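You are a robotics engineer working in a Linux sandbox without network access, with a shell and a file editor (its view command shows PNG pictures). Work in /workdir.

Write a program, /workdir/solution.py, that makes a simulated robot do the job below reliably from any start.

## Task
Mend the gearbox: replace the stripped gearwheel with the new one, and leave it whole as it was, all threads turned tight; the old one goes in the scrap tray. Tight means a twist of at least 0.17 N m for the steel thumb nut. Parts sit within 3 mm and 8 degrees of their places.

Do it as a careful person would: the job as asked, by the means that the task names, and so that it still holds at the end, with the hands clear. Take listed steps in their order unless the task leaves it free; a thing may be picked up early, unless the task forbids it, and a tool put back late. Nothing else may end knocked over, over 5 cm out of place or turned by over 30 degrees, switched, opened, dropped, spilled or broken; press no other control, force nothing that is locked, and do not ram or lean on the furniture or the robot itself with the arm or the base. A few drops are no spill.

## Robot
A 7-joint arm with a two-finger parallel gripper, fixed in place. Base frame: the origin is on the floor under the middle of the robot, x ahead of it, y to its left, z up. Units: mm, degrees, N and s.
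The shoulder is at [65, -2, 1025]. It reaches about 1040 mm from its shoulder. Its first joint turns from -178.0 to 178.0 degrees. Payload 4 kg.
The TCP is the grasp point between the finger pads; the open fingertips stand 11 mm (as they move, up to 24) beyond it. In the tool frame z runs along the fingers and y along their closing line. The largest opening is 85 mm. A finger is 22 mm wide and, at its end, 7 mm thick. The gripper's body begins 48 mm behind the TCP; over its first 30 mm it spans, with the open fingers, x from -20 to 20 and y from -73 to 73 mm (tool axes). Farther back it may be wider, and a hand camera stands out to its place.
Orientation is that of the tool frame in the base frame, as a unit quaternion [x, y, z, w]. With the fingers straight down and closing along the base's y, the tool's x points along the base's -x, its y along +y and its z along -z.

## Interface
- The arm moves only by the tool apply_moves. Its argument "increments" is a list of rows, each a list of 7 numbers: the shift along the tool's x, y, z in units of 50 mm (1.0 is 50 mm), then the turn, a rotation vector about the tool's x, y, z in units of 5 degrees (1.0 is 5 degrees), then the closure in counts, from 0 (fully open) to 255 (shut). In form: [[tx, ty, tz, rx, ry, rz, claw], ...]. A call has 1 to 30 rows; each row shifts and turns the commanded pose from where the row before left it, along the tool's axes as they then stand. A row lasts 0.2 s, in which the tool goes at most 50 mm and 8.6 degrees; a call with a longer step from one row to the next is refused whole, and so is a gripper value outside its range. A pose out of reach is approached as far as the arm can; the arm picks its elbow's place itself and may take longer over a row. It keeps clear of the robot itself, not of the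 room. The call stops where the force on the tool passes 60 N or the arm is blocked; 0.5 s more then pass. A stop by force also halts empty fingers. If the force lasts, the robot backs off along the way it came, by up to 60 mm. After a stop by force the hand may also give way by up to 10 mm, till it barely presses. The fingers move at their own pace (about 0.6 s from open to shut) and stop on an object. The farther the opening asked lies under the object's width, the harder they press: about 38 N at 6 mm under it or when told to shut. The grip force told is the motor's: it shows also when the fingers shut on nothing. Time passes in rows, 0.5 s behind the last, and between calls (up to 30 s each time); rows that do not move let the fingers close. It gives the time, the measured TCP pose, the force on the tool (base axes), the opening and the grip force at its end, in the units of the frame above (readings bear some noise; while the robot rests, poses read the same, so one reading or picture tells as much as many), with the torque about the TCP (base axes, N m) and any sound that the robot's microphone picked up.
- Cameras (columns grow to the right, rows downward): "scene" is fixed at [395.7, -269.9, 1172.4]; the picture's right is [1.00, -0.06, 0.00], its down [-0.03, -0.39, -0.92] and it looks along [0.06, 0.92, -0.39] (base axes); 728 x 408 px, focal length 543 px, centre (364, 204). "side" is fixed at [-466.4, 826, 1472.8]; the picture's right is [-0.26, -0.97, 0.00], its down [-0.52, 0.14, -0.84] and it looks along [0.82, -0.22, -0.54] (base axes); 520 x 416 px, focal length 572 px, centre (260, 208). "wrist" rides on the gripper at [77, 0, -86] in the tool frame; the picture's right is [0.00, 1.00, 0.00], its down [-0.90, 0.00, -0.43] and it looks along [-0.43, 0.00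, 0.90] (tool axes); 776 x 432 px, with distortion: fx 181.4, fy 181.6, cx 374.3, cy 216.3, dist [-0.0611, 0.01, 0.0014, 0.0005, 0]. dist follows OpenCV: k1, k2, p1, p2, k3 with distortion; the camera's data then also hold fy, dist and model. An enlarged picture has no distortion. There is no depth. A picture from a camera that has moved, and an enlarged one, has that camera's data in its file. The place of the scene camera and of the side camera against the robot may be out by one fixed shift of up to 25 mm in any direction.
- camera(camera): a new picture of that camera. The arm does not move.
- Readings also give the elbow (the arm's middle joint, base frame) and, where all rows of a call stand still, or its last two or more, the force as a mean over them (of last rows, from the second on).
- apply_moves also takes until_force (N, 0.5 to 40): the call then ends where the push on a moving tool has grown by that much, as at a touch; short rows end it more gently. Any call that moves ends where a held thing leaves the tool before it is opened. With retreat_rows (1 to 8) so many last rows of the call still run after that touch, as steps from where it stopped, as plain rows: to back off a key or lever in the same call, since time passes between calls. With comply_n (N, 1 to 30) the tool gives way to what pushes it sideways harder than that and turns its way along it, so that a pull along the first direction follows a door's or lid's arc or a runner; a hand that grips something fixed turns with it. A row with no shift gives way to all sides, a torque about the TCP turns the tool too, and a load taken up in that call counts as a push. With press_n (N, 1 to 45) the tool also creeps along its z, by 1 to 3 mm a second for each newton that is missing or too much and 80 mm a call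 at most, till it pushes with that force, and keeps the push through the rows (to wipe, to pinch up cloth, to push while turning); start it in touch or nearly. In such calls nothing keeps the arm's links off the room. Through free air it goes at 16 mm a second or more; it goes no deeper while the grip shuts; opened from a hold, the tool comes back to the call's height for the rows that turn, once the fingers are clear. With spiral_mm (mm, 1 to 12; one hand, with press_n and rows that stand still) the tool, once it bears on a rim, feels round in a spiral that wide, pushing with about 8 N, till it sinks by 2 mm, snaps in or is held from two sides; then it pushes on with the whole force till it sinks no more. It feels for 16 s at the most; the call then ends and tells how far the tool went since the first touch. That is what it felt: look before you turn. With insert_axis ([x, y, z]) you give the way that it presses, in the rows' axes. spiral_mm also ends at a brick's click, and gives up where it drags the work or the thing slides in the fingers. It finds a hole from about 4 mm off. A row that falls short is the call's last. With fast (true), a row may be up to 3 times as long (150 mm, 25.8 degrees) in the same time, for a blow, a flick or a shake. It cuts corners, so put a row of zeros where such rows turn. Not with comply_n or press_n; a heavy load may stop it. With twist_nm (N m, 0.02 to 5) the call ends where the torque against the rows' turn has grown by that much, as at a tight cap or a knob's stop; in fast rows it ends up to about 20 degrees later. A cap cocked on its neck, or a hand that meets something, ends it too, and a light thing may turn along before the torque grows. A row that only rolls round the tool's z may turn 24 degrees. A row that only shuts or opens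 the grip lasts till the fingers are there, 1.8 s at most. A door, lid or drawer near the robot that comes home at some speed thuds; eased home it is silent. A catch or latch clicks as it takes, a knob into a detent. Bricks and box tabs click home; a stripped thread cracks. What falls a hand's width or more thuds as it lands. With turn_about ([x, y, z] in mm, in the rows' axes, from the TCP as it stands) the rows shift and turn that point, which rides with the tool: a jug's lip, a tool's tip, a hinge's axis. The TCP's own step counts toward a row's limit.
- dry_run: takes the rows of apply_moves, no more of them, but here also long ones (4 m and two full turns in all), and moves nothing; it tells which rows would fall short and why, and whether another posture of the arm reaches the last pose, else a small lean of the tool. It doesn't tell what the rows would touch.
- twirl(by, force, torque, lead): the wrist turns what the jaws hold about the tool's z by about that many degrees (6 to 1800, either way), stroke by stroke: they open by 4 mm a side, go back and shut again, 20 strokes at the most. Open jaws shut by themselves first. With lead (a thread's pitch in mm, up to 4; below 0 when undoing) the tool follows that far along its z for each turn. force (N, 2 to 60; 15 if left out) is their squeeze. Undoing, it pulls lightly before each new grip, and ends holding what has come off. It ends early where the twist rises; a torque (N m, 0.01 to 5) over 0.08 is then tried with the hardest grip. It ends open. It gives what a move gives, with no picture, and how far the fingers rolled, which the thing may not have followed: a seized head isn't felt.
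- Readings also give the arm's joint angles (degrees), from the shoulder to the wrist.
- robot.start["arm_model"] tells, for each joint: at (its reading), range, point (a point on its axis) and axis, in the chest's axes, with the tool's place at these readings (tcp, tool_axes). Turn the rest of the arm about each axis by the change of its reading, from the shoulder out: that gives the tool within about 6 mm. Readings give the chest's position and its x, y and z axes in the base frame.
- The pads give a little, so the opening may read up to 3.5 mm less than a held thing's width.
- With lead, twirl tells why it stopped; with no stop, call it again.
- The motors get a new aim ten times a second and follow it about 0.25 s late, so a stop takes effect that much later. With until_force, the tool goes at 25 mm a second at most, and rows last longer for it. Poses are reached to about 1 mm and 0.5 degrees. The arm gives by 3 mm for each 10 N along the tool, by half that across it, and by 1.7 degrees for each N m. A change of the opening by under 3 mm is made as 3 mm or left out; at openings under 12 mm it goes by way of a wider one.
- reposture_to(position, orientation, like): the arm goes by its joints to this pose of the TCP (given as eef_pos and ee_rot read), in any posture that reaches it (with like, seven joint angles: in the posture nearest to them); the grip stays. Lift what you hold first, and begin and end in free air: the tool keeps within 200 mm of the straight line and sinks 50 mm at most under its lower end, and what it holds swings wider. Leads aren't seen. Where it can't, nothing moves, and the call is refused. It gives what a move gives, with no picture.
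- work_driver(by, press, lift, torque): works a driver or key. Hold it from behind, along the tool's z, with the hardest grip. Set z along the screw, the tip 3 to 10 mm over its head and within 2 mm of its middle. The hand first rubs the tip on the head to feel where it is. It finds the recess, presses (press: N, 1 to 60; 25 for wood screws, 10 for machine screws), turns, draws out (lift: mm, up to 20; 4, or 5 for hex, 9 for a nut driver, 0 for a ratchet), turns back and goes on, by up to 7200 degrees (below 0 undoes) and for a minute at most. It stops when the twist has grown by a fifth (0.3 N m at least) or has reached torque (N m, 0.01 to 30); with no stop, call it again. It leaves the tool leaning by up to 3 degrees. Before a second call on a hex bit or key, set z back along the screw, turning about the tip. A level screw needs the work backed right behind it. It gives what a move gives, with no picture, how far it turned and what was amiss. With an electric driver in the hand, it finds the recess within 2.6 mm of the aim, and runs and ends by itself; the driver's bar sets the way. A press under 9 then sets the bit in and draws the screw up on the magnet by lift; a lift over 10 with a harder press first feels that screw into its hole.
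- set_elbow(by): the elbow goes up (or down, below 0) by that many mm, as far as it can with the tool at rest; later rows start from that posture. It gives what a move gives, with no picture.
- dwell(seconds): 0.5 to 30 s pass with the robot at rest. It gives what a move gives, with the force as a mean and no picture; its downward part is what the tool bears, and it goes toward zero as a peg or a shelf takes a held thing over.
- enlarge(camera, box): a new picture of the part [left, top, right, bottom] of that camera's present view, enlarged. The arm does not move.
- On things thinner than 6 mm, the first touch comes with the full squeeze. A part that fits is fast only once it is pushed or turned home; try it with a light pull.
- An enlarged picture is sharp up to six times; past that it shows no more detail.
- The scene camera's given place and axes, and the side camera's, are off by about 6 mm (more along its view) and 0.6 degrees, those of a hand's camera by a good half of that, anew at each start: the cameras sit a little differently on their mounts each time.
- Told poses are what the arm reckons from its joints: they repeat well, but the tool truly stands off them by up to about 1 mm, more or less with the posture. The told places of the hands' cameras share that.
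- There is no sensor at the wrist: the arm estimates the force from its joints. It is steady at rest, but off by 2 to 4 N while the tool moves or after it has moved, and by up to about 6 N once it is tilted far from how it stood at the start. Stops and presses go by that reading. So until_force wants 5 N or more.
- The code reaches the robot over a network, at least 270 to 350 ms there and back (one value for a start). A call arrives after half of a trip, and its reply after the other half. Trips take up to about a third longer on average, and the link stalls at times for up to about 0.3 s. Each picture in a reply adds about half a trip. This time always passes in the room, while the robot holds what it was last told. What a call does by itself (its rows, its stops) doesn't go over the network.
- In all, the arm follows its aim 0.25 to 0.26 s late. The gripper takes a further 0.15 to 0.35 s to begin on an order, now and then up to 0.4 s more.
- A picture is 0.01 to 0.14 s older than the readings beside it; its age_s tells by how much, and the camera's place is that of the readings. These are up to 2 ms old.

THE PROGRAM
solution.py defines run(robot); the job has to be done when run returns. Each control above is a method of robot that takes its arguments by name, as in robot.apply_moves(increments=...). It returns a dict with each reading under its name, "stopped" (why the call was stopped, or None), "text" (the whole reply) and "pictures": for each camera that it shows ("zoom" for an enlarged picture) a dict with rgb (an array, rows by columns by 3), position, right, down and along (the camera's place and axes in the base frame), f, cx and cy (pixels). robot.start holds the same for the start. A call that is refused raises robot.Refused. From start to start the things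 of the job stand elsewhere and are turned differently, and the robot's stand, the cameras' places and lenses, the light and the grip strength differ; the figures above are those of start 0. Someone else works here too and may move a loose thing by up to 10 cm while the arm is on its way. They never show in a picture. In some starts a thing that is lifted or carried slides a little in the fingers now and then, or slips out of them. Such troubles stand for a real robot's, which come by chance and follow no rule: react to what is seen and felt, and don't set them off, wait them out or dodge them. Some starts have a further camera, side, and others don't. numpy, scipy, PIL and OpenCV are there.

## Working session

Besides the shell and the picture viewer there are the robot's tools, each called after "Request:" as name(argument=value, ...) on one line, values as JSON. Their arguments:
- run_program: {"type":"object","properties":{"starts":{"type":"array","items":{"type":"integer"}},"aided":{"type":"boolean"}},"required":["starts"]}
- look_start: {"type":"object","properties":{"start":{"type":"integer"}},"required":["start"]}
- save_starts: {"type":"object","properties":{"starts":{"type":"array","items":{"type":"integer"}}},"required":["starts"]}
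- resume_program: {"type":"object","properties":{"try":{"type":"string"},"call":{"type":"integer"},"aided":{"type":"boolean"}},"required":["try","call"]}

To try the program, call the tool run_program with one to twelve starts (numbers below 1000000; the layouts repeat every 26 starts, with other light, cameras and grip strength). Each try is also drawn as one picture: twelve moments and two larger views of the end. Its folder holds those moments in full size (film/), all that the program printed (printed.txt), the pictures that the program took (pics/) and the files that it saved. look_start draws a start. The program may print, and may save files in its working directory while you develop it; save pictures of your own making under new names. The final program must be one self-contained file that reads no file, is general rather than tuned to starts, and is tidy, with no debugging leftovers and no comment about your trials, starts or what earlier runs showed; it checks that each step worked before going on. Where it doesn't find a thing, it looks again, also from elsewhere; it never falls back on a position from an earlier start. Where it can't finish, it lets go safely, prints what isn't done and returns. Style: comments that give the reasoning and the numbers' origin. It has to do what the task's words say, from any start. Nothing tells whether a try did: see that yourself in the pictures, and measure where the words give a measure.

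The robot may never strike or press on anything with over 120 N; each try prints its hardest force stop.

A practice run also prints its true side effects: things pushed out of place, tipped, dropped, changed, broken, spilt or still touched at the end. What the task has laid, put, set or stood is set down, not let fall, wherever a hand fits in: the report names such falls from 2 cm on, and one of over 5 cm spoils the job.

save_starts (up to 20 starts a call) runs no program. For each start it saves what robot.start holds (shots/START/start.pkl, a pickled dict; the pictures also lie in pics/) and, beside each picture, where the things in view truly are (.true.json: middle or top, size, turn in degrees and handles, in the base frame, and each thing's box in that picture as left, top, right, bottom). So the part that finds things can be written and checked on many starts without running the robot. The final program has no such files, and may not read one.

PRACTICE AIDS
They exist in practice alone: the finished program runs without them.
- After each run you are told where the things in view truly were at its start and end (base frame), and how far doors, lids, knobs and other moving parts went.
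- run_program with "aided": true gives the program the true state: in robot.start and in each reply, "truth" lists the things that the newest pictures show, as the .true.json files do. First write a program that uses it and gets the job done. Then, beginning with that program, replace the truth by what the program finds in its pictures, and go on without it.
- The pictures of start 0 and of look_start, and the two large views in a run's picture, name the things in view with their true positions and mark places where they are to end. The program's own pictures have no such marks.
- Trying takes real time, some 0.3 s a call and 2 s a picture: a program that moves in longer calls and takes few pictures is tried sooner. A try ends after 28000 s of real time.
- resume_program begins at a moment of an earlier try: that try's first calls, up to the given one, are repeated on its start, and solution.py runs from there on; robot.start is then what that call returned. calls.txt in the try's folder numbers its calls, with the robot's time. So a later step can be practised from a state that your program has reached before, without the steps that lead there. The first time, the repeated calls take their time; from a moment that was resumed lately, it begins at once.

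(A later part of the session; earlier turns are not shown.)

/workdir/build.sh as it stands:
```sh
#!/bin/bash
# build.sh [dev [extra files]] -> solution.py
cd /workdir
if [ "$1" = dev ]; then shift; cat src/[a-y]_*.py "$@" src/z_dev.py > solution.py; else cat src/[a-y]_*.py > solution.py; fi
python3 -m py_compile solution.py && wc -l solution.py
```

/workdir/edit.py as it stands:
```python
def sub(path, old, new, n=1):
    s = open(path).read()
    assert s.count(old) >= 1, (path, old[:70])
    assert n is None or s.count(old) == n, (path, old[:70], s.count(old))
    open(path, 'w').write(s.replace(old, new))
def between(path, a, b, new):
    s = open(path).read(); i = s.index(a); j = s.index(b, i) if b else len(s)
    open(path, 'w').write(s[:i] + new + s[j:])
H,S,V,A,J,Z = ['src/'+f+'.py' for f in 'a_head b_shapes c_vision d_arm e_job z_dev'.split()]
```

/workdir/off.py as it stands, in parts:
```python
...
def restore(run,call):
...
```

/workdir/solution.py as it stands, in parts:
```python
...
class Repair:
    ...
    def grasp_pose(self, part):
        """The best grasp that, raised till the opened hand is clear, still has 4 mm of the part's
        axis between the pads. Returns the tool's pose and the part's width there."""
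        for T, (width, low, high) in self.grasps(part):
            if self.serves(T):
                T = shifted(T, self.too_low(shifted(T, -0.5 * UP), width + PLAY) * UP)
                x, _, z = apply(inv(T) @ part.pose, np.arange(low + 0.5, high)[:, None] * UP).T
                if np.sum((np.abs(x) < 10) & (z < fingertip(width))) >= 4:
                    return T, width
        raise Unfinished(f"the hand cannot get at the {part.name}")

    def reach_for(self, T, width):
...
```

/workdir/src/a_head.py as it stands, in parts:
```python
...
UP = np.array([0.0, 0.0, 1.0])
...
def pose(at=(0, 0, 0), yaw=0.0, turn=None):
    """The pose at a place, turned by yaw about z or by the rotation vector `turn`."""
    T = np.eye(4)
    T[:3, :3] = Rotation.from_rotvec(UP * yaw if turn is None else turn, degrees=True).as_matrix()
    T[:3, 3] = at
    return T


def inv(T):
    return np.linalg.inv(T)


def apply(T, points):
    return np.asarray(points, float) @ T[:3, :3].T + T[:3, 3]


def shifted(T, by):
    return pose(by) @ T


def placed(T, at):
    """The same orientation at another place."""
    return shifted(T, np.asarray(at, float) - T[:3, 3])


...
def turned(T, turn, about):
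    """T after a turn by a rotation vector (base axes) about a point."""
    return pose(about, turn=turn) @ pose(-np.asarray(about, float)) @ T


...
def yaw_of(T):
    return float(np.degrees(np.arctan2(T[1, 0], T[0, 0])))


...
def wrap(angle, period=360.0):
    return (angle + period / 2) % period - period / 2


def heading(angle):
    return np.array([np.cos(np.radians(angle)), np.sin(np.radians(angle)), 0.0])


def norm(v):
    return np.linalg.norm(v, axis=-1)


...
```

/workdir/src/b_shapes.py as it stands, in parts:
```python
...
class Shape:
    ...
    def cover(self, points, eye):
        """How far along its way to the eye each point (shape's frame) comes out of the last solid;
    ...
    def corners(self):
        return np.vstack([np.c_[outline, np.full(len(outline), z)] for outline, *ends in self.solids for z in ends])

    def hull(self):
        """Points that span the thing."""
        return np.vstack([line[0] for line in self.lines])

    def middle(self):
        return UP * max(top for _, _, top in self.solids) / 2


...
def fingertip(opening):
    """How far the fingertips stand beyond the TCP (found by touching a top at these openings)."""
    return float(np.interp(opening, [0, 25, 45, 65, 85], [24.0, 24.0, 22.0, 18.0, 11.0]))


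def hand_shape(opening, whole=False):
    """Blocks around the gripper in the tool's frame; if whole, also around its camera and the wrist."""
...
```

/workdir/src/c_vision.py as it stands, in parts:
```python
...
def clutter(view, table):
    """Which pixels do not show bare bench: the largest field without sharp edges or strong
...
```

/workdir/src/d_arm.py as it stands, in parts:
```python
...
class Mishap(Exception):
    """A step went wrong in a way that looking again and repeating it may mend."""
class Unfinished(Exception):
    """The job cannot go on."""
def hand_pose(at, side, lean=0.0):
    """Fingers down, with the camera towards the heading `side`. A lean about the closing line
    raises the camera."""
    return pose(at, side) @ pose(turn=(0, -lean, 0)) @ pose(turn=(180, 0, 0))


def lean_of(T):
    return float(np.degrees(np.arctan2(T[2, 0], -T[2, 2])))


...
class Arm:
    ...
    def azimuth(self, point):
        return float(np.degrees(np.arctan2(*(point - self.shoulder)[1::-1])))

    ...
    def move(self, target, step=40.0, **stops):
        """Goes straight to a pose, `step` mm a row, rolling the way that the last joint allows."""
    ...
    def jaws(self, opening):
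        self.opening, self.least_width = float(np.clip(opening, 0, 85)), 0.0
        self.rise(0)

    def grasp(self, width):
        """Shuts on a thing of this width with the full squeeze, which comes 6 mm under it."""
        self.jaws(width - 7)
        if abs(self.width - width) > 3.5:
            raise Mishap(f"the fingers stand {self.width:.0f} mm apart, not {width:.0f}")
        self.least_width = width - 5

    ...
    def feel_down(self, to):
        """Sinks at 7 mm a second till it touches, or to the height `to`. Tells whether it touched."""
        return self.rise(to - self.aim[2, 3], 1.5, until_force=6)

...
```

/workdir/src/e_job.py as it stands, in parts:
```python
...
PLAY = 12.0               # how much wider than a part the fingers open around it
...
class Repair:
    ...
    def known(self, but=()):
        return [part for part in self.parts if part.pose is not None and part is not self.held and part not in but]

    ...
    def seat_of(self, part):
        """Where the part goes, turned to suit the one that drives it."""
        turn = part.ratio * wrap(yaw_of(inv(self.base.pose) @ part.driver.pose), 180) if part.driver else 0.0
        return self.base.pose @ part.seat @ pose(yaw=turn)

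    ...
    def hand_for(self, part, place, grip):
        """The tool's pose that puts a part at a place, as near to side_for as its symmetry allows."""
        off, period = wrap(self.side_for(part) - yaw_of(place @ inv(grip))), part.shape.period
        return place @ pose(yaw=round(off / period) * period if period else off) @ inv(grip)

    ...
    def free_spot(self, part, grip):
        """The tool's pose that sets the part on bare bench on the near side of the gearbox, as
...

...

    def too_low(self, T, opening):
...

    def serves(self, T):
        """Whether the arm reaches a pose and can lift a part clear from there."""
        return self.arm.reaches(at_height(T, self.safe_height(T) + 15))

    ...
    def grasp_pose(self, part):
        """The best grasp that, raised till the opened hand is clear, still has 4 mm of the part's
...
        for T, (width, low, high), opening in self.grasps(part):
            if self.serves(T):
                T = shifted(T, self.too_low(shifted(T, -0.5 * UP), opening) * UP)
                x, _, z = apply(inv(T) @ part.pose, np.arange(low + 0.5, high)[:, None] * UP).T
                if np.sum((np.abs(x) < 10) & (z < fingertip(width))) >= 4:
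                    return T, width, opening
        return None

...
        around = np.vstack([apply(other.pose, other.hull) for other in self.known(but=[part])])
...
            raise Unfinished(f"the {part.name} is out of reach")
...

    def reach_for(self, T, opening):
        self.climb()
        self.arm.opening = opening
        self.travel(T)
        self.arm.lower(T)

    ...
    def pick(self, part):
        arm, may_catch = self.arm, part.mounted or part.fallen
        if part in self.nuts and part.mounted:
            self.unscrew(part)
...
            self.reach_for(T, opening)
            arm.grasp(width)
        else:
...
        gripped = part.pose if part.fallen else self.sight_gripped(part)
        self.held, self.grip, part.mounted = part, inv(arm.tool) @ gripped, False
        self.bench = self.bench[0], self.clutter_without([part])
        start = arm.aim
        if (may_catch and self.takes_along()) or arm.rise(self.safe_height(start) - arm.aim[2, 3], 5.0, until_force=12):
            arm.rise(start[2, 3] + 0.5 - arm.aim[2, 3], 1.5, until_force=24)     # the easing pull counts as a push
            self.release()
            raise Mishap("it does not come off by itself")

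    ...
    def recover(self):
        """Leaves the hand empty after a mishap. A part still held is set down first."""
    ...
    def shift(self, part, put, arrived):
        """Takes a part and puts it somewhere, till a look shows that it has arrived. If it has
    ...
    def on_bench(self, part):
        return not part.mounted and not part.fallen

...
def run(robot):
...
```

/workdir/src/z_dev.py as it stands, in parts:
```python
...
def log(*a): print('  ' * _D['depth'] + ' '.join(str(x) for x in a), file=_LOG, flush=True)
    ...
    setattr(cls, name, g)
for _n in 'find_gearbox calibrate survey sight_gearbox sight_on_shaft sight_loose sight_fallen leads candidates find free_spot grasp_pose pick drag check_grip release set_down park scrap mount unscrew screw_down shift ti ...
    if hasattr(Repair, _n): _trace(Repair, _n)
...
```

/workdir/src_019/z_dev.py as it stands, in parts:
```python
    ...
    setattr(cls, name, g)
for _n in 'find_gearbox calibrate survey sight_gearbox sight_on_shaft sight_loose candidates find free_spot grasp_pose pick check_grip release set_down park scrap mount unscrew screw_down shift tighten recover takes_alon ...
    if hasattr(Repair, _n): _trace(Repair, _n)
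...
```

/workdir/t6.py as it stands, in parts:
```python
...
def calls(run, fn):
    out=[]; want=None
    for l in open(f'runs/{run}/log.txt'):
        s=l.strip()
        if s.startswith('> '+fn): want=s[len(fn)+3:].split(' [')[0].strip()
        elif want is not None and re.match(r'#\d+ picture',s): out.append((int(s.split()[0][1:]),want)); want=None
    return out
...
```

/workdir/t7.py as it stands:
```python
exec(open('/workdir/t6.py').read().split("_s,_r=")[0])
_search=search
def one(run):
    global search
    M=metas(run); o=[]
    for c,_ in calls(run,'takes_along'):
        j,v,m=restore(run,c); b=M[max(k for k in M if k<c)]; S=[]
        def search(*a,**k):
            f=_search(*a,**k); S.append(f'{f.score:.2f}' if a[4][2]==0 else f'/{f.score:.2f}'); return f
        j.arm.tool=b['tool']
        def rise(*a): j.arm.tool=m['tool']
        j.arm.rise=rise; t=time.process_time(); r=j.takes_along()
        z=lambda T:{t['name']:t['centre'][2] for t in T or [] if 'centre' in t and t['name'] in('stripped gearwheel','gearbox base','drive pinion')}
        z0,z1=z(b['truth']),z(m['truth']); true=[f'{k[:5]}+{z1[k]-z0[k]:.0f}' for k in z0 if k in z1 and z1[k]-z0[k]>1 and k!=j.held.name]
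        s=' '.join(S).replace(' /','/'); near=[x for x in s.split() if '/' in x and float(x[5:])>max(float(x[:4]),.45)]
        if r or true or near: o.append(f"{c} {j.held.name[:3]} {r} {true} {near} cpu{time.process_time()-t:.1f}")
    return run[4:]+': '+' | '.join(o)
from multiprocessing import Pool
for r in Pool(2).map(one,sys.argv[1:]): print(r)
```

```bash
cd /workdir && python3 - <<'E'
exec(open('edit.py').read())
between(J,'    def too_low(self, T, opening):','    def serves','''    def buried(self, points, but=()):
        """How deep the deepest of these points lies under the top of the bench or of a thing on it."""
        sky = points[0] + 1e5 * UP
        return max(self.table - points[:, 2].min(),
                   *(other.shape.cover(apply(inv(other.pose), points), apply(inv(other.pose), sky)).max()
                     for other in self.known(but)))

    def too_low(self, T, opening):
        """How far short of a pose the hand, coming straight down, would be stopped."""
        hand, below = hand_shape(opening, whole=True), apply(inv(T), T[:3, 3] - 1e5 * UP)
        around = np.vstack([apply(inv(T) @ other.pose, other.hull[::2]) for other in self.known()])
        return max(self.buried(apply(T, hand.corners())), hand.cover(around, below).max())

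''')
sub(J,'''        axis between the pads, as (pose of the tool, width, opening)."""''','''        axis between the pads, as (pose of the tool, width, opening); None if there is none."""''')
sub(J,'''        raise Unfinished(f"the hand cannot get at the {part.name}")
''','''        return None

    def drag(self, part):
        """Draws a part that the fingers cannot get round by 40 mm into the open, with their shut tips on its top."""
        arm, own = self.arm, apply(part.pose, part.hull[::5])
        top = apply(part.pose, part.shape.middle())
        top += self.buried(top[None]) * UP
        around = np.vstack([apply(other.pose, other.hull) for other in self.known(but=[part])])
        ways = [np.outer([5, 12, 25, 40], heading(angle)) for angle in range(0, 360, 15)]
        way = min(ways, key=lambda w: sum(self.buried(own + by, [part]) for by in w) - 0.1 * norm(around - top - w[-1]).min())
        hands = [hand_pose(top + fingertip(0) * UP, arm.azimuth(top) + wind) for wind in range(-90, 90, 15)]
        T = min(hands, key=lambda T: self.too_low(T, 0) + self.too_low(shifted(T, way[2]), 0))
        if not self.serves(T):
            raise Unfinished(f"the {part.name} is out of reach")
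        self.reach_for(shifted(T, 12 * UP), 0)
        if arm.feel_down(T[2, 3] - 8):
            arm.move(shifted(arm.aim, way[-1]), 3.0, until_force=12)
            part.pose = shifted(part.pose, way[-1])
''')
sub(J,'''        else:
            T, width, opening = self.grasp_pose(part)
            self.reach_for(T, opening)
            arm.grasp(width)
''','''        elif grasp := self.grasp_pose(part):
            T, width, opening = grasp
            self.reach_for(T, opening)
            arm.grasp(width)
        else:
            if not part.mounted:
                self.drag(part)
            raise Mishap("there was no room for the fingers")
''')
sub(Z,"pick check_grip release","pick drag check_grip release")
E
cat > t12.py <<'E'
# nominal replay: grasp_pose / free_spot / too_low at the seat, from the pictures taken in pick of run 018
import os; os.environ['OMP_NUM_THREADS']='1'; os.environ['OPENBLAS_NUM_THREADS']='1'
exec(open('/workdir/t6.py').read().split("_s,_r=")[0])
def one(run):
    o=[]; sv=[c for c,_ in calls(run,'survey')]
    for c,name in calls(run,'pick'):
        j,v,m=restore(run,c); p=[p for p in j.parts if p.name==name][0]; t=time.process_time(); g=j.grasp_pose(p)
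        if g is None: o.append(name[:3]+' NONE'); continue
        T=g[0]; s=f"{name[:3]} up{T[2,3]-p.pose[2,3]-p.tips-fingertip(p.width):.1f} l{lean_of(T):.0f} y{wrap(yaw_of(T)-yaw_of(m['tool'])):.0f}"
        j.held,j.grip=p,inv(m['tool'])@p.pose
        if p.mounted:
            b=restore(run,max(k for k in sv if k<c))[1]; j.bench=b,clutter(b,j.table); s+=f" {np.round(apply(inv(j.base.pose),j.free_spot(p,j.grip)[:3,3])[:2]).astype(int)}"
        else: s+=f" low{j.too_low(j.hand_for(p,j.seat_of(p),j.grip),p.width+PLAY):.1f}"
        o.append(' '.join((s+f' {time.process_time()-t:.1f}s').split()))
    return run[4:]+': '+' | '.join(o)
from multiprocessing import Pool
for r in Pool(2).map(one,sys.argv[1:]): print(r)
E
python3 t12.py 018_start16 018_start2 018_start23 018_start8; python3 t7.py 018_start16 018_start2 018_start23 018_start8 018_start7 018_start20; python3 t6.py 018_start16 018_start2
```

```text
start16: cra up-0.0 l0 y-0 [ -42 -109] 0.3s | thu up0.0 l0 y-0 [-144 -61] 0.2s | thu up0.0 l0 y0 [ 94 -98] 0.2s | bri up0.0 l0 y-0 [ 4 -167] 0.2s | spa up0.0 l0 y0 [-96 -94] 0.3s | out up0.0 l0 y-0 [246 0] 0.3s | str up-0.0 l0 y-0 [-102 -155] 0.2s | new up-0.0 l0 y-0 low0.0 0.1s | out up0.0 l0 y-0 low0.0 0.2s | spa up0.0 l0 y-0 low0.0 0.2s | bri up0.0 l0 y-0 low0.0 0.0s | thu up0.0 l0 y-0 low0.0 0.1s | thu up0.0 l0 y0 low0.0 0.1s | cra up-0.0 l0 y-0 low0.0 0.2s
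start2: cra up-0.0 l0 y-0 [ -42 -109] 0.3s | thu up0.0 l0 y-1 [-100 -94] 0.2s | thu up0.0 l0 y-0 [132 -64] 0.2s | bri up0.0 l0 y-0 [ 100 -124] 0.2s | spa up0.0 l0 y-0 [138 0] 0.3s | out up0.0 l0 y-0 [-106 -146] 0.3s | str up-0.0 l0 y-0 [-105 -148] 0.2s | new up-0.0 l0 y-0 low0.0 0.1s | out up0.0 l0 y-0 low0.0 0.2s | spa up0.0 l0 y0 low0.0 0.2s | bri up0.0 l0 y-0 low0.0 0.0s | thu up0.0 l0 y-0 low0.0 0.1s | thu up0.0 l0 y-0 low0.0 0.1s | cra up-0.0 l0 y-0 low0.0 0.2s
start23: cra up-0.0 l0 y-0 [ -42 -108] 0.3s | thu up0.0 l0 y-0 [-106 -94] 0.2s | thu up0.0 l0 y0 [161 1] 0.2s | bri up0.0 l0 y0 [ 102 -102] 0.2s | spa up0.0 l0 y0 [-92 -90] 0.3s | out up0.0 l0 y0 [ 48 -167] 0.3s | str up-0.0 l0 y0 [ -98 -154] 0.2s | new up-0.0 l0 y-0 low0.0 0.1s | out up0.0 l0 y0 low0.0 0.2s | spa up0.0 l0 y0 low0.0 0.2s | bri up0.0 l0 y-0 low0.0 0.0s | thu up0.0 l0 y0 low0.0 0.1s | thu up0.0 l0 y-0 low0.0 0.1s | cra up-0.0 l0 y-0 low0.0 0.2s
start8: cra up-0.0 l0 y-0 [ -42 -108] 0.3s | thu up0.0 l0 y-0 [-158 -40] 0.2s | thu up0.0 l0 y-0 [152 -16] 0.2s | bri up0.0 l0 y0 [ 98 -104] 0.2s | spa up0.0 l0 y-0 [-92 -90] 0.3s | out up0.0 l0 y0 [ 42 -169] 0.3s | str up-0.0 l0 y0 [-146 -78] 0.2s | new up-0.0 l0 y-0 low0.0 0.1s | out up0.0 l0 y0 low0.0 0.2s | spa up0.0 l0 y0 low0.0 0.2s | bri up0.0 l0 y0 low0.0 0.0s | thu up0.0 l0 y0 low0.0 0.1s | thu up0.0 l0 y-0 low0.0 0.1s | cra up-0.0 l0 y0 low0.0 0.2s
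start16: 100 thu False [] ['0.50/0.54'] cpu2.2
start2: 156 thu False [] ['0.52/0.56'] cpu1.1 | 175 bri False [] ['0.74/0.80'] cpu2.5
start23: 
start8: 
start7: 176 bri False [] ['0.58/0.65'] cpu2.3
start20: 176 bri False [] ['0.73/0.78'] cpu2.6
018_start16: cran 0.85 0.7,-0.3,0 y-1 0s | thum 0.90 -0.2,0.0,0 y0 0s | thum 0.98 -0.1,-0.1,0 y0 0s | brid 0.84 0.1,0.1,0 y0 0s | spac 0.98 -0.2,-0.0,0 y-0 0s | outp 0.84 0.0,-0.1,0 y0 0s | stri 0.77 -0.1,0.1,0 y0 1s | driv 0.96 -0.1,0.2,0 y0 0s | new  0.79 -0.1,0.0,0 y-180 1s | new  0.81 -0.3,-0.0,0 y-180 1s | outp 0.83 -0.1,0.4,0 y0 0s | spac 1.00 -0.1,0.3,0 y-0 0s | brid 0.86 0.0,0.2,0 y0 0s | thum 0.94 -0.4,0.1,0 y-76 0s | thum 0.86 -0.1,0.2,0 y73 0s | driv 0.99 0.2,0.5,0 y-0 0s | cran 0.88 0.1,-0.1,0 y-0 0s
   grips: new  0.0 y0.0 t0.0 0s | outp 0.1 y-0.1 t0.0 0s | spac 0.0 y-0.0 t0.0 0s | brid 0.1 y0.0 t0.0 0s | thum 0.0 y-0.1 t0.0 0s | thum 0.0 y-0.1 t0.0 0s | cran 0.0 y0.0 t0.0 0s
018_start2: cran 0.88 0.5,-0.1,0 y-1 0s | thum 0.92 0.1,-0.0,0 y0 0s | thum 0.95 -0.2,-0.0,0 y0 0s | brid 0.90 0.1,0.2,0 y0 0s | spac 1.00 -0.1,-0.0,0 y-0 0s | outp 0.89 0.1,-0.0,0 y0 0s | stri 0.88 -0.1,-0.0,0 y0 1s | driv 0.98 -0.2,0.3,0 y1 0s | new  0.89 -0.2,0.4,0 y0 1s | new  0.88 -0.3,0.3,0 y-0 1s | outp 0.90 0.2,0.3,0 y-0 0s | spac 0.99 -0.2,0.2,0 y0 0s | brid 0.91 0.7,0.5,0 y-0 0s | thum 0.91 0.1,0.0,0 y-71 0s | thum 0.92 0.2,-0.1,0 y108 0s | driv 0.99 0.0,0.4,0 y1 0s | cran 0.91 0.1,0.5,0 y1 0s
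   grips: new  0.0 y0.0 t0.0 0s | outp 0.1 y-0.0 t0.0 0s | spac 0.1 y-0.0 t0.0 0s | brid 0.1 y0.0 t0.0 0s | thum 0.0 y0.1 t0.0 0s | thum 0.0 y0.0 t0.0 0s | cran 0.0 y0.0 t0.0 0s
```

```bash
cd /workdir && cat > x_drop.py <<'E'


# experiment: let each part fall once on its first carry, and see whether it is stood up again
_DROPPED = set()
_pick = Repair.pick
def _pick_and_drop(self, part):
    was = part.mounted; _pick(self, part)
    if part.name in _DROPPED or part.fallen: return
    _DROPPED.add(part.name); arm = self.arm
    rng = np.random.default_rng(int(self.robot.start['pictures']['wrist']['rgb'].sum()) + len(_DROPPED) + _SEED)
    a = arm.aim[:3, 3]
    b = (self.free_spot(part, self.grip) if was else self.seat_of(part))[:3, 3]
    s = rng.uniform(0.2, 1); dz = 0
    if part in self.nuts: s, dz = 1, -25
    at = a + s * (b - a) * [1, 1, 0] + np.r_[rng.normal(0, 5, 2), dz]
    lean = 3 if part is self.bridge else 9
    arm.move(turned(placed(arm.aim, at), np.r_[rng.normal(0, lean, 2), rng.normal(0, 8)], at))
    shut = arm.opening; arm.jaws(arm.width + 20); arm.jaws(shut); log('DROPPED', part.name)
    raise Mishap('dropped')
Repair.pick = _pick_and_drop
_SEED = 100
def _data(self):
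    for part in [*self.covers, self.old, self.new]:
        try:
            self.shift(part, self.park, lambda p: p.name in _DROPPED and self.on_bench(p)); log('RESULT', part.name, 'ok')
        except (Unfinished, self.robot.Refused) as e:
            log('RESULT', part.name, 'FAILED', e); self.recover()
Repair.steps = lambda self: [('prepare', self.prepare), ('data', partial(_data, self))]
print = lambda *a: log('PRINT', *a)
E
./build.sh dev x_drop.py
```

```text
1740 solution.py
```

Request:
run_program(starts=[31,26,27,29,30,32,37,8], aided=true)

```text
start 31: the program crashed; ended at 7 s after 1 calls; force stops 0; side effects: none; picture: runs/020_start31/film.png
truly, at the start (base frame, mm): drive pinion middle [499.0, 432.0, 778.0], turned -45.0 degrees; gearwheel middle [528.0, 226.0, 750.0], turned -155.0 degrees; shaft spacer middle [529.0, 402.0, 778.0], turned -45.0 degrees; output gear middle [559.0, 372.0, 778.0], turned -45.0 degrees; gear bridge middle [529.0, 402.0, 790.0], turned -45.0 degrees; crank wheel middle [499.0, 432.0, 812.0], turned -45.0 degrees; steel thumb nut middle [462.0, 469.0, 796.0], turned -45.0 degrees; steel thumb nut middle [596.0, 334.0, 796.0], turned -45.0 degrees; stripped gearwheel middle [530.0, 403.0, 762.0], turned -45.0 degrees; scrap top [312.0, 564.0, 744.0], turned -23.0 degrees
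truly, at the end (base frame, mm): drive pinion middle [499.0, 432.0, 778.0], turned -45.0 degrees; gearwheel middle [528.0, 226.0, 750.0], turned -155.0 degrees; shaft spacer middle [529.0, 402.0, 778.0], turned -45.0 degrees; output gear middle [559.0, 372.0, 778.0], turned -45.0 degrees; gear bridge middle [529.0, 402.0, 790.0], turned -45.0 degrees; crank wheel middle [499.0, 432.0, 812.0], turned -45.0 degrees; steel thumb nut middle [462.0, 469.0, 796.0], turned -45.0 degrees; steel thumb nut middle [596.0, 334.0, 796.0], turned -45.0 degrees; stripped gearwheel middle [530.0, 403.0, 762.0], turned -45.0 degrees; scrap top [312.0, 564.0, 744.0], turned -23.0 degrees
Traceback (most recent call last):
  File "solution.py", line 1738, in run
    try: _run(_Robot(robot))
         ~~~~^^^^^^^^^^^^^^^
  File "solution.py", line 1623, in run
    steps[0][1]()
    ~~~~~~~~~~~^^
  File "solution.py", line 1588, in prepare
    self.arm.unfold()
    ~~~~~~~~~~~~~~~^^
  File "solution.py", line 746, in unfold
    self.take(self.robot.reposture_to(position=self.aim[:3, 3].tolist(), orientation=turn.as_quat().tolist(),
              ~~~~~~~~~~~~~~~~~~~~~~~^^^^^^^^^^^^^^^^^^^^^^^^^^^^^^^^^^^^^^^^^^^^^^^^^^^^^^^^^^^^^^^^^^^^^^^^
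  File "solution.py", line 1695, in f
    log(f"#{_D['calls']} picture")
    ~~~^^^^^^^^^^^^^^^^^^^^^^^^^^^
  File "solution.py", line 1667, in log
    def log(*a): print('  ' * _D['depth'] + ' '.join(str(x) for x in a), file=_LOG, flush=True)
                 ~~~~~^^^^^^^^^^^^^^^^^^^^^^^^^^^^^^^^^^^^^^^^^^^^^^^^^^^^^^^^^^^^^^^^^^^^^^^^^
TypeError: <lambda>() got an unexpected keyword argument 'file'

During handling of the above exception, another exception occurred:

Traceback (most recent call last):
  File "solution.py", line 1739, in run
    except Exception: log(traceback.format_exc()); print(traceback.format_exc()[-300:])
                      ~~~^^^^^^^^^^^^^^^^^^^^^^^^
  File "solution.py", line 1667, in log
    def log(*a): print('  ' * _D['depth'] + ' '.join(str(x) for x in a), file=_LOG, flush=True)
                 ~~~~~^^^^^^^^^^^^^^^^^^^^^^^^^^^^^^^^^^^^^^^^^^^^^^^^^^^^^^^^^^^^^^^^^^^^^^^^^
TypeError: <lambda>() got an unexpected keyword argument 'file'

start 26: the program crashed; ended at 0 s after 0 calls; force stops 0; side effects: none; picture: runs/020_start26/film.png
truly, at the start (base frame, mm): drive pinion middle [499.0, 502.0, 778.0], turned -45.0 degrees; gearwheel middle [631.0, 233.0, 750.0], turned -46.0 degrees; output gear middle [559.0, 442.0, 778.0], turned -45.0 degrees; gear bridge middle [529.0, 472.0, 790.0], turned -45.0 degrees; crank wheel middle [499.0, 502.0, 812.0], turned -45.0 degrees; steel thumb nut middle [462.0, 540.0, 796.0], turned -45.0 degrees; steel thumb nut middle [596.0, 405.0, 796.0], turned -45.0 degrees; stripped gearwheel middle [530.0, 474.0, 762.0], turned -45.0 degrees; scrap top [347.0, 672.0, 744.0], turned -24.0 degrees; roller cheek middle [125.0, 748.0, 750.0], turned -32.0 degrees; scrap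 tray middle [347.0, 672.0, 754.0], turned -24.0 degrees
truly, at the end (base frame, mm): drive pinion middle [499.0, 502.0, 778.0], turned -45.0 degrees; gearwheel middle [631.0, 233.0, 750.0], turned -46.0 degrees; output gear middle [559.0, 442.0, 778.0], turned -45.0 degrees; gear bridge middle [529.0, 472.0, 790.0], turned -45.0 degrees; crank wheel middle [499.0, 502.0, 812.0], turned -45.0 degrees; steel thumb nut middle [462.0, 540.0, 796.0], turned -45.0 degrees; steel thumb nut middle [596.0, 405.0, 796.0], turned -45.0 degrees; stripped gearwheel middle [530.0, 474.0, 762.0], turned -45.0 degrees; scrap top [347.0, 672.0, 744.0], turned -24.0 degrees; roller cheek middle [125.0, 748.0, 750.0], turned -32.0 degrees; scrap tray middle [347.0, 672.0, 754.0], turned -24.0 degrees
Traceback (most recent call last):
  File "solution.py", line 1738, in run
    try: _run(_Robot(robot))
         ~~~~^^^^^^^^^^^^^^^
  File "solution.py", line 1623, in run
    steps[0][1]()
    ~~~~~~~~~~~^^
  File "solution.py", line 1589, in prepare
    self.find_gearbox()
    ~~~~~~~~~~~~~~~~~^^
  File "solution.py", line 1709, in g
    log(f'> {name}', *[_s(x) for x in a], f'[rt {time.time()-_T0:.0f}]'); _D['depth'] += 1
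    ~~~^^^^^^^^^^^^^^^^^^^^^^^^^^^^^^^^^^^^^^^^^^^^^^^^^^^^^^^^^^^^^^^^^
  File "solution.py", line 1667, in log
    def log(*a): print('  ' * _D['depth'] + ' '.join(str(x) for x in a), file=_LOG, flush=True)
                 ~~~~~^^^^^^^^^^^^^^^^^^^^^^^^^^^^^^^^^^^^^^^^^^^^^^^^^^^^^^^^^^^^^^^^^^^^^^^^^
TypeError: <lambda>() got an unexpected keyword argument 'file'

During handling of the above exception, another exception occurred:

Traceback (most recent call last):
  File "solution.py", line 1739, in run
    except Exception: log(traceback.format_exc()); print(traceback.format_exc()[-300:])
                      ~~~^^^^^^^^^^^^^^^^^^^^^^^^
  File "solution.py", line 1667, in log
    def log(*a): print('  ' * _D['depth'] + ' '.join(str(x) for x in a), file=_LOG, flush=True)
                 ~~~~~^^^^^^^^^^^^^^^^^^^^^^^^^^^^^^^^^^^^^^^^^^^^^^^^^^^^^^^^^^^^^^^^^^^^^^^^^
TypeError: <lambda>() got an unexpected keyword argument 'file'

start 27: the program crashed; ended at 0 s after 0 calls; force stops 0; side effects: none; picture: runs/020_start27/film.png
truly, at the start (base frame, mm): drive pinion middle [428.0, 502.0, 778.0], turned -45.0 degrees; gearwheel middle [542.0, 208.0, 750.0], turned 142.0 degrees; output gear middle [488.0, 442.0, 778.0], turned -45.0 degrees; gear bridge middle [458.0, 472.0, 790.0], turned -45.0 degrees; crank wheel middle [428.0, 502.0, 812.0], turned -45.0 degrees; steel thumb nut middle [391.0, 540.0, 796.0], turned -45.0 degrees; steel thumb nut middle [525.0, 405.0, 796.0], turned -45.0 degrees; stripped gearwheel middle [460.0, 474.0, 762.0], turned -45.0 degrees; scrap top [296.0, 634.0, 744.0], turned -71.0 degrees; scrap tray middle [296.0, 634.0, 754.0], turned -71.0 degrees; roller cheek middle [55.0, 748.0, 750.0],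 turned -32.0 degrees
truly, at the end (base frame, mm): drive pinion middle [428.0, 502.0, 778.0], turned -45.0 degrees; gearwheel middle [542.0, 208.0, 750.0], turned 142.0 degrees; output gear middle [488.0, 442.0, 778.0], turned -45.0 degrees; gear bridge middle [458.0, 472.0, 790.0], turned -45.0 degrees; crank wheel middle [428.0, 502.0, 812.0], turned -45.0 degrees; steel thumb nut middle [391.0, 540.0, 796.0], turned -45.0 degrees; steel thumb nut middle [525.0, 405.0, 796.0], turned -45.0 degrees; stripped gearwheel middle [460.0, 474.0, 762.0], turned -45.0 degrees; scrap top [296.0, 634.0, 744.0], turned -71.0 degrees; scrap tray middle [296.0, 634.0, 754.0], turned -71.0 degrees; roller cheek middle [55.0, 748.0, 750.0], turned -32.0 degrees
Traceback (most recent call last):
  File "solution.py", line 1738, in run
    try: _run(_Robot(robot))
         ~~~~^^^^^^^^^^^^^^^
  File "solution.py", line 1623, in run
    steps[0][1]()
    ~~~~~~~~~~~^^
  File "solution.py", line 1589, in prepare
    self.find_gearbox()
    ~~~~~~~~~~~~~~~~~^^
  File "solution.py", line 1709, in g
    log(f'> {name}', *[_s(x) for x in a], f'[rt {time.time()-_T0:.0f}]'); _D['depth'] += 1
    ~~~^^^^^^^^^^^^^^^^^^^^^^^^^^^^^^^^^^^^^^^^^^^^^^^^^^^^^^^^^^^^^^^^^
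  File "solution.py", line 1667, in log
    def log(*a): print('  ' * _D['depth'] + ' '.join(str(x) for x in a), file=_LOG, flush=True)
                 ~~~~~^^^^^^^^^^^^^^^^^^^^^^^^^^^^^^^^^^^^^^^^^^^^^^^^^^^^^^^^^^^^^^^^^^^^^^^^^
TypeError: <lambda>() got an unexpected keyword argument 'file'

During handling of the above exception, another exception occurred:

Traceback (most recent call last):
  File "solution.py", line 1739, in run
    except Exception: log(traceback.format_exc()); print(traceback.format_exc()[-300:])
                      ~~~^^^^^^^^^^^^^^^^^^^^^^^^
  File "solution.py", line 1667, in log
    def log(*a): print('  ' * _D['depth'] + ' '.join(str(x) for x in a), file=_LOG, flush=True)
                 ~~~~~^^^^^^^^^^^^^^^^^^^^^^^^^^^^^^^^^^^^^^^^^^^^^^^^^^^^^^^^^^^^^^^^^^^^^^^^^
TypeError: <lambda>() got an unexpected keyword argument 'file'

start 29: the program crashed; ended at 0 s after 0 calls; force stops 0; side effects: none; picture: runs/020_start29/film.png
truly, at the start (base frame, mm): drive pinion middle [464.0, 538.0, 778.0], turned -45.0 degrees; gearwheel middle [581.0, 334.0, 750.0], turned -145.0 degrees; output gear middle [524.0, 478.0, 778.0], turned -45.0 degrees; gear bridge middle [494.0, 508.0, 790.0], turned -45.0 degrees; crank wheel middle [464.0, 538.0, 812.0], turned -45.0 degrees; steel thumb nut middle [426.0, 575.0, 796.0], turned -45.0 degrees; steel thumb nut middle [561.0, 441.0, 796.0], turned -45.0 degrees; stripped gearwheel middle [495.0, 509.0, 762.0], turned -45.0 degrees; scrap top [282.0, 659.0, 744.0], turned -61.0 degrees; scrap tray middle [282.0, 659.0, 754.0], turned -61.0 degrees; gearbox base middle [494.0, 508.0, 769.0], turned -45.0 degrees
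truly, at the end (base frame, mm): drive pinion middle [464.0, 538.0, 778.0], turned -45.0 degrees; gearwheel middle [581.0, 334.0, 750.0], turned -145.0 degrees; output gear middle [524.0, 478.0, 778.0], turned -45.0 degrees; gear bridge middle [494.0, 508.0, 790.0], turned -45.0 degrees; crank wheel middle [464.0, 538.0, 812.0], turned -45.0 degrees; steel thumb nut middle [426.0, 575.0, 796.0], turned -45.0 degrees; steel thumb nut middle [561.0, 441.0, 796.0], turned -45.0 degrees; stripped gearwheel middle [495.0, 509.0, 762.0], turned -45.0 degrees; scrap top [282.0, 659.0, 744.0], turned -61.0 degrees; scrap tray middle [282.0, 659.0, 754.0], turned -61.0 degrees; gearbox base middle [494.0, 508.0, 769.0], turned -45.0 degrees
Traceback (most recent call last):
  File "solution.py", line 1738, in run
    try: _run(_Robot(robot))
         ~~~~^^^^^^^^^^^^^^^
  File "solution.py", line 1623, in run
    steps[0][1]()
    ~~~~~~~~~~~^^
  File "solution.py", line 1589, in prepare
    self.find_gearbox()
    ~~~~~~~~~~~~~~~~~^^
  File "solution.py", line 1709, in g
    log(f'> {name}', *[_s(x) for x in a], f'[rt {time.time()-_T0:.0f}]'); _D['depth'] += 1
    ~~~^^^^^^^^^^^^^^^^^^^^^^^^^^^^^^^^^^^^^^^^^^^^^^^^^^^^^^^^^^^^^^^^^
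  File "solution.py", line 1667, in log
    def log(*a): print('  ' * _D['depth'] + ' '.join(str(x) for x in a), file=_LOG, flush=True)
                 ~~~~~^^^^^^^^^^^^^^^^^^^^^^^^^^^^^^^^^^^^^^^^^^^^^^^^^^^^^^^^^^^^^^^^^^^^^^^^^
TypeError: <lambda>() got an unexpected keyword argument 'file'

During handling of the above exception, another exception occurred:

Traceback (most recent call last):
  File "solution.py", line 1739, in run
    except Exception: log(traceback.format_exc()); print(traceback.format_exc()[-300:])
                      ~~~^^^^^^^^^^^^^^^^^^^^^^^^
  File "solution.py", line 1667, in log
    def log(*a): print('  ' * _D['depth'] + ' '.join(str(x) for x in a), file=_LOG, flush=True)
                 ~~~~~^^^^^^^^^^^^^^^^^^^^^^^^^^^^^^^^^^^^^^^^^^^^^^^^^^^^^^^^^^^^^^^^^^^^^^^^^
TypeError: <lambda>() got an unexpected keyword argument 'file'

start 30: the program crashed; ended at 0 s after 0 calls; force stops 0; side effects: none; picture: runs/020_start30/film.png
truly, at the start (base frame, mm): drive pinion middle [464.0, 467.0, 778.0], turned -45.0 degrees; gearwheel middle [681.0, 280.0, 750.0], turned -21.0 degrees; shaft spacer middle [494.0, 437.0, 778.0], turned -45.0 degrees; output gear middle [524.0, 407.0, 778.0], turned -45.0 degrees; gear bridge middle [494.0, 437.0, 790.0], turned -45.0 degrees; crank wheel middle [464.0, 467.0, 812.0], turned -45.0 degrees; steel thumb nut middle [426.0, 504.0, 796.0], turned -45.0 degrees; steel thumb nut middle [561.0, 370.0, 796.0], turned -45.0 degrees; stripped gearwheel middle [495.0, 439.0, 762.0], turned -45.0 degrees; scrap top [275.0, 625.0, 744.0], turned -30.0 degrees; gearbox base middle [494.0, 437.0, 769.0], turned -45.0 degrees; scrap tray middle [275.0, 625.0, 754.0], turned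 -30.0 degrees
truly, at the end (base frame, mm): drive pinion middle [464.0, 467.0, 778.0], turned -45.0 degrees; gearwheel middle [681.0, 280.0, 750.0], turned -21.0 degrees; shaft spacer middle [494.0, 437.0, 778.0], turned -45.0 degrees; output gear middle [524.0, 407.0, 778.0], turned -45.0 degrees; gear bridge middle [494.0, 437.0, 790.0], turned -45.0 degrees; crank wheel middle [464.0, 467.0, 812.0], turned -45.0 degrees; steel thumb nut middle [426.0, 504.0, 796.0], turned -45.0 degrees; steel thumb nut middle [561.0, 370.0, 796.0], turned -45.0 degrees; stripped gearwheel middle [495.0, 439.0, 762.0], turned -45.0 degrees; scrap top [275.0, 625.0, 744.0], turned -30.0 degrees; gearbox base middle [494.0, 437.0, 769.0], turned -45.0 degrees; scrap tray middle [275.0, 625.0, 754.0], turned -30.0 degrees
Traceback (most recent call last):
  File "solution.py", line 1738, in run
    try: _run(_Robot(robot))
         ~~~~^^^^^^^^^^^^^^^
  File "solution.py", line 1623, in run
    steps[0][1]()
    ~~~~~~~~~~~^^
  File "solution.py", line 1589, in prepare
    self.find_gearbox()
    ~~~~~~~~~~~~~~~~~^^
  File "solution.py", line 1709, in g
    log(f'> {name}', *[_s(x) for x in a], f'[rt {time.time()-_T0:.0f}]'); _D['depth'] += 1
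    ~~~^^^^^^^^^^^^^^^^^^^^^^^^^^^^^^^^^^^^^^^^^^^^^^^^^^^^^^^^^^^^^^^^^
  File "solution.py", line 1667, in log
    def log(*a): print('  ' * _D['depth'] + ' '.join(str(x) for x in a), file=_LOG, flush=True)
                 ~~~~~^^^^^^^^^^^^^^^^^^^^^^^^^^^^^^^^^^^^^^^^^^^^^^^^^^^^^^^^^^^^^^^^^^^^^^^^^
TypeError: <lambda>() got an unexpected keyword argument 'file'

During handling of the above exception, another exception occurred:

Traceback (most recent call last):
  File "solution.py", line 1739, in run
    except Exception: log(traceback.format_exc()); print(traceback.format_exc()[-300:])
                      ~~~^^^^^^^^^^^^^^^^^^^^^^^^
  File "solution.py", line 1667, in log
    def log(*a): print('  ' * _D['depth'] + ' '.join(str(x) for x in a), file=_LOG, flush=True)
                 ~~~~~^^^^^^^^^^^^^^^^^^^^^^^^^^^^^^^^^^^^^^^^^^^^^^^^^^^^^^^^^^^^^^^^^^^^^^^^^
TypeError: <lambda>() got an unexpected keyword argument 'file'

start 32: the program crashed; ended at 0 s after 0 calls; force stops 0; side effects: none; picture: runs/020_start32/film.png
truly, at the start (base frame, mm): drive pinion middle [428.0, 502.0, 778.0], turned -45.0 degrees; gearwheel middle [534.0, 226.0, 750.0], turned 43.0 degrees; output gear middle [488.0, 442.0, 778.0], turned -45.0 degrees; gear bridge middle [458.0, 472.0, 790.0], turned -45.0 degrees; crank wheel middle [428.0, 502.0, 812.0], turned -45.0 degrees; steel thumb nut middle [391.0, 540.0, 796.0], turned -45.0 degrees; steel thumb nut middle [525.0, 405.0, 796.0], turned -45.0 degrees; stripped gearwheel middle [460.0, 474.0, 762.0], turned -45.0 degrees; scrap top [234.0, 743.0, 744.0], turned -46.0 degrees; gearbox base middle [458.0, 472.0, 769.0], turned -45.0 degrees; scrap tray middle [234.0, 743.0, 754.0],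 turned -46.0 degrees; roller cheek middle [55.0, 748.0, 750.0], turned -32.0 degrees
truly, at the end (base frame, mm): drive pinion middle [428.0, 502.0, 778.0], turned -45.0 degrees; gearwheel middle [534.0, 226.0, 750.0], turned 43.0 degrees; output gear middle [488.0, 442.0, 778.0], turned -45.0 degrees; gear bridge middle [458.0, 472.0, 790.0], turned -45.0 degrees; crank wheel middle [428.0, 502.0, 812.0], turned -45.0 degrees; steel thumb nut middle [391.0, 540.0, 796.0], turned -45.0 degrees; steel thumb nut middle [525.0, 405.0, 796.0], turned -45.0 degrees; stripped gearwheel middle [460.0, 474.0, 762.0], turned -45.0 degrees; scrap top [234.0, 743.0, 744.0], turned -46.0 degrees; gearbox base middle [458.0, 472.0, 769.0], turned -45.0 degrees; scrap tray middle [234.0, 743.0, 754.0], turned -46.0 degrees; roller cheek middle [55.0, 748.0, 750.0], turned -32.0 degrees
Traceback (most recent call last):
  File "solution.py", line 1738, in run
    try: _run(_Robot(robot))
         ~~~~^^^^^^^^^^^^^^^
  File "solution.py", line 1623, in run
    steps[0][1]()
    ~~~~~~~~~~~^^
  File "solution.py", line 1589, in prepare
    self.find_gearbox()
    ~~~~~~~~~~~~~~~~~^^
  File "solution.py", line 1709, in g
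    log(f'> {name}', *[_s(x) for x in a], f'[rt {time.time()-_T0:.0f}]'); _D['depth'] += 1
    ~~~^^^^^^^^^^^^^^^^^^^^^^^^^^^^^^^^^^^^^^^^^^^^^^^^^^^^^^^^^^^^^^^^^
  File "solution.py", line 1667, in log
    def log(*a): print('  ' * _D['depth'] + ' '.join(str(x) for x in a), file=_LOG, flush=True)
                 ~~~~~^^^^^^^^^^^^^^^^^^^^^^^^^^^^^^^^^^^^^^^^^^^^^^^^^^^^^^^^^^^^^^^^^^^^^^^^^
TypeError: <lambda>() got an unexpected keyword argument 'file'

During handling of the above exception, another exception occurred:

Traceback (most recent call last):
  File "solution.py", line 1739, in run
    except Exception: log(traceback.format_exc()); print(traceback.format_exc()[-300:])
                      ~~~^^^^^^^^^^^^^^^^^^^^^^^^
  File "solution.py", line 1667, in log
    def log(*a): print('  ' * _D['depth'] + ' '.join(str(x) for x in a), file=_LOG, flush=True)
                 ~~~~~^^^^^^^^^^^^^^^^^^^^^^^^^^^^^^^^^^^^^^^^^^^^^^^^^^^^^^^^^^^^^^^^^^^^^^^^^
TypeError: <lambda>() got an unexpected keyword argument 'file'

start 37: the program crashed; ended at 0 s after 0 calls; force stops 0; side effects: none; picture: runs/020_start37/film.png
truly, at the start (base frame, mm): drive pinion middle [464.0, 396.0, 778.0], turned -45.0 degrees; gearwheel middle [718.0, 177.0, 750.0], turned 58.0 degrees; output gear middle [524.0, 336.0, 778.0], turned -45.0 degrees; gear bridge middle [494.0, 366.0, 790.0], turned -45.0 degrees; crank wheel middle [464.0, 396.0, 812.0], turned -45.0 degrees; steel thumb nut middle [426.0, 433.0, 796.0], turned -45.0 degrees; steel thumb nut middle [561.0, 299.0, 796.0], turned -45.0 degrees; stripped gearwheel middle [495.0, 368.0, 762.0], turned -45.0 degrees; scrap top [308.0, 587.0, 744.0], turned -64.0 degrees; gearbox base middle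 [494.0, 366.0, 769.0], turned -45.0 degrees
truly, at the end (base frame, mm): drive pinion middle [464.0, 396.0, 778.0], turned -45.0 degrees; gearwheel middle [718.0, 177.0, 750.0], turned 58.0 degrees; output gear middle [524.0, 336.0, 778.0], turned -45.0 degrees; gear bridge middle [494.0, 366.0, 790.0], turned -45.0 degrees; crank wheel middle [464.0, 396.0, 812.0], turned -45.0 degrees; steel thumb nut middle [426.0, 433.0, 796.0], turned -45.0 degrees; steel thumb nut middle [561.0, 299.0, 796.0], turned -45.0 degrees; stripped gearwheel middle [495.0, 368.0, 762.0], turned -45.0 degrees; scrap top [308.0, 587.0, 744.0], turned -64.0 degrees; gearbox base middle [494.0, 366.0, 769.0], turned -45.0 degrees
Traceback (most recent call last):
  File "solution.py", line 1738, in run
    try: _run(_Robot(robot))
         ~~~~^^^^^^^^^^^^^^^
  File "solution.py", line 1623, in run
    steps[0][1]()
    ~~~~~~~~~~~^^
  File "solution.py", line 1589, in prepare
    self.find_gearbox()
    ~~~~~~~~~~~~~~~~~^^
  File "solution.py", line 1709, in g
    log(f'> {name}', *[_s(x) for x in a], f'[rt {time.time()-_T0:.0f}]'); _D['depth'] += 1
    ~~~^^^^^^^^^^^^^^^^^^^^^^^^^^^^^^^^^^^^^^^^^^^^^^^^^^^^^^^^^^^^^^^^^
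  File "solution.py", line 1667, in log
    def log(*a): print('  ' * _D['depth'] + ' '.join(str(x) for x in a), file=_LOG, flush=True)
                 ~~~~~^^^^^^^^^^^^^^^^^^^^^^^^^^^^^^^^^^^^^^^^^^^^^^^^^^^^^^^^^^^^^^^^^^^^^^^^^
TypeError: <lambda>() got an unexpected keyword argument 'file'

During handling of the above exception, another exception occurred:

Traceback (most recent call last):
  File "solution.py", line 1739, in run
    except Exception: log(traceback.format_exc()); print(traceback.format_exc()[-300:])
                      ~~~^^^^^^^^^^^^^^^^^^^^^^^^
  File "solution.py", line 1667, in log
    def log(*a): print('  ' * _D['depth'] + ' '.join(str(x) for x in a), file=_LOG, flush=True)
                 ~~~~~^^^^^^^^^^^^^^^^^^^^^^^^^^^^^^^^^^^^^^^^^^^^^^^^^^^^^^^^^^^^^^^^^^^^^^^^^
TypeError: <lambda>() got an unexpected keyword argument 'file'

start 8: the program crashed; ended at 0 s after 0 calls; force stops 0; side effects: none; picture: runs/020_start8/film.png
truly, at the start (base frame, mm): drive pinion middle [464.0, 396.0, 778.0], turned -45.0 degrees; gearwheel middle [646.0, 127.0, 750.0], turned -133.0 degrees; output gear middle [524.0, 336.0, 778.0], turned -45.0 degrees; gear bridge middle [494.0, 366.0, 790.0], turned -45.0 degrees; crank wheel middle [464.0, 396.0, 812.0], turned -45.0 degrees; steel thumb nut middle [426.0, 433.0, 796.0], turned -45.0 degrees; steel thumb nut middle [561.0, 299.0, 796.0], turned -45.0 degrees; stripped gearwheel middle [495.0, 368.0, 762.0], turned -45.0 degrees; scrap top [285.0, 522.0, 744.0], turned -71.0 degrees
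truly, at the end (base frame, mm): drive pinion middle [464.0, 396.0, 778.0], turned -45.0 degrees; gearwheel middle [646.0, 127.0, 750.0], turned -133.0 degrees; output gear middle [524.0, 336.0, 778.0], turned -45.0 degrees; gear bridge middle [494.0, 366.0, 790.0], turned -45.0 degrees; crank wheel middle [464.0, 396.0, 812.0], turned -45.0 degrees; steel thumb nut middle [426.0, 433.0, 796.0], turned -45.0 degrees; steel thumb nut middle [561.0, 299.0, 796.0], turned -45.0 degrees; stripped gearwheel middle [495.0, 368.0, 762.0], turned -45.0 degrees; scrap top [285.0, 522.0, 744.0], turned -71.0 degrees
Traceback (most recent call last):
  File "solution.py", line 1738, in run
    try: _run(_Robot(robot))
         ~~~~^^^^^^^^^^^^^^^
  File "solution.py", line 1623, in run
    steps[0][1]()
    ~~~~~~~~~~~^^
  File "solution.py", line 1589, in prepare
    self.find_gearbox()
    ~~~~~~~~~~~~~~~~~^^
  File "solution.py", line 1709, in g
    log(f'> {name}', *[_s(x) for x in a], f'[rt {time.time()-_T0:.0f}]'); _D['depth'] += 1
    ~~~^^^^^^^^^^^^^^^^^^^^^^^^^^^^^^^^^^^^^^^^^^^^^^^^^^^^^^^^^^^^^^^^^
  File "solution.py", line 1667, in log
    def log(*a): print('  ' * _D['depth'] + ' '.join(str(x) for x in a), file=_LOG, flush=True)
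                 ~~~~~^^^^^^^^^^^^^^^^^^^^^^^^^^^^^^^^^^^^^^^^^^^^^^^^^^^^^^^^^^^^^^^^^^^^^^^^^
TypeError: <lambda>() got an unexpected keyword argument 'file'

During handling of the above exception, another exception occurred:

Traceback (most recent call last):
  File "solution.py", line 1739, in run
    except Exception: log(traceback.format_exc()); print(traceback.format_exc()[-300:])
                      ~~~^^^^^^^^^^^^^^^^^^^^^^^^
  File "solution.py", line 1667, in log
    def log(*a): print('  ' * _D['depth'] + ' '.join(str(x) for x in a), file=_LOG, flush=True)
                 ~~~~~^^^^^^^^^^^^^^^^^^^^^^^^^^^^^^^^^^^^^^^^^^^^^^^^^^^^^^^^^^^^^^^^^^^^^^^^^
TypeError: <lambda>() got an unexpected keyword argument 'file'
```

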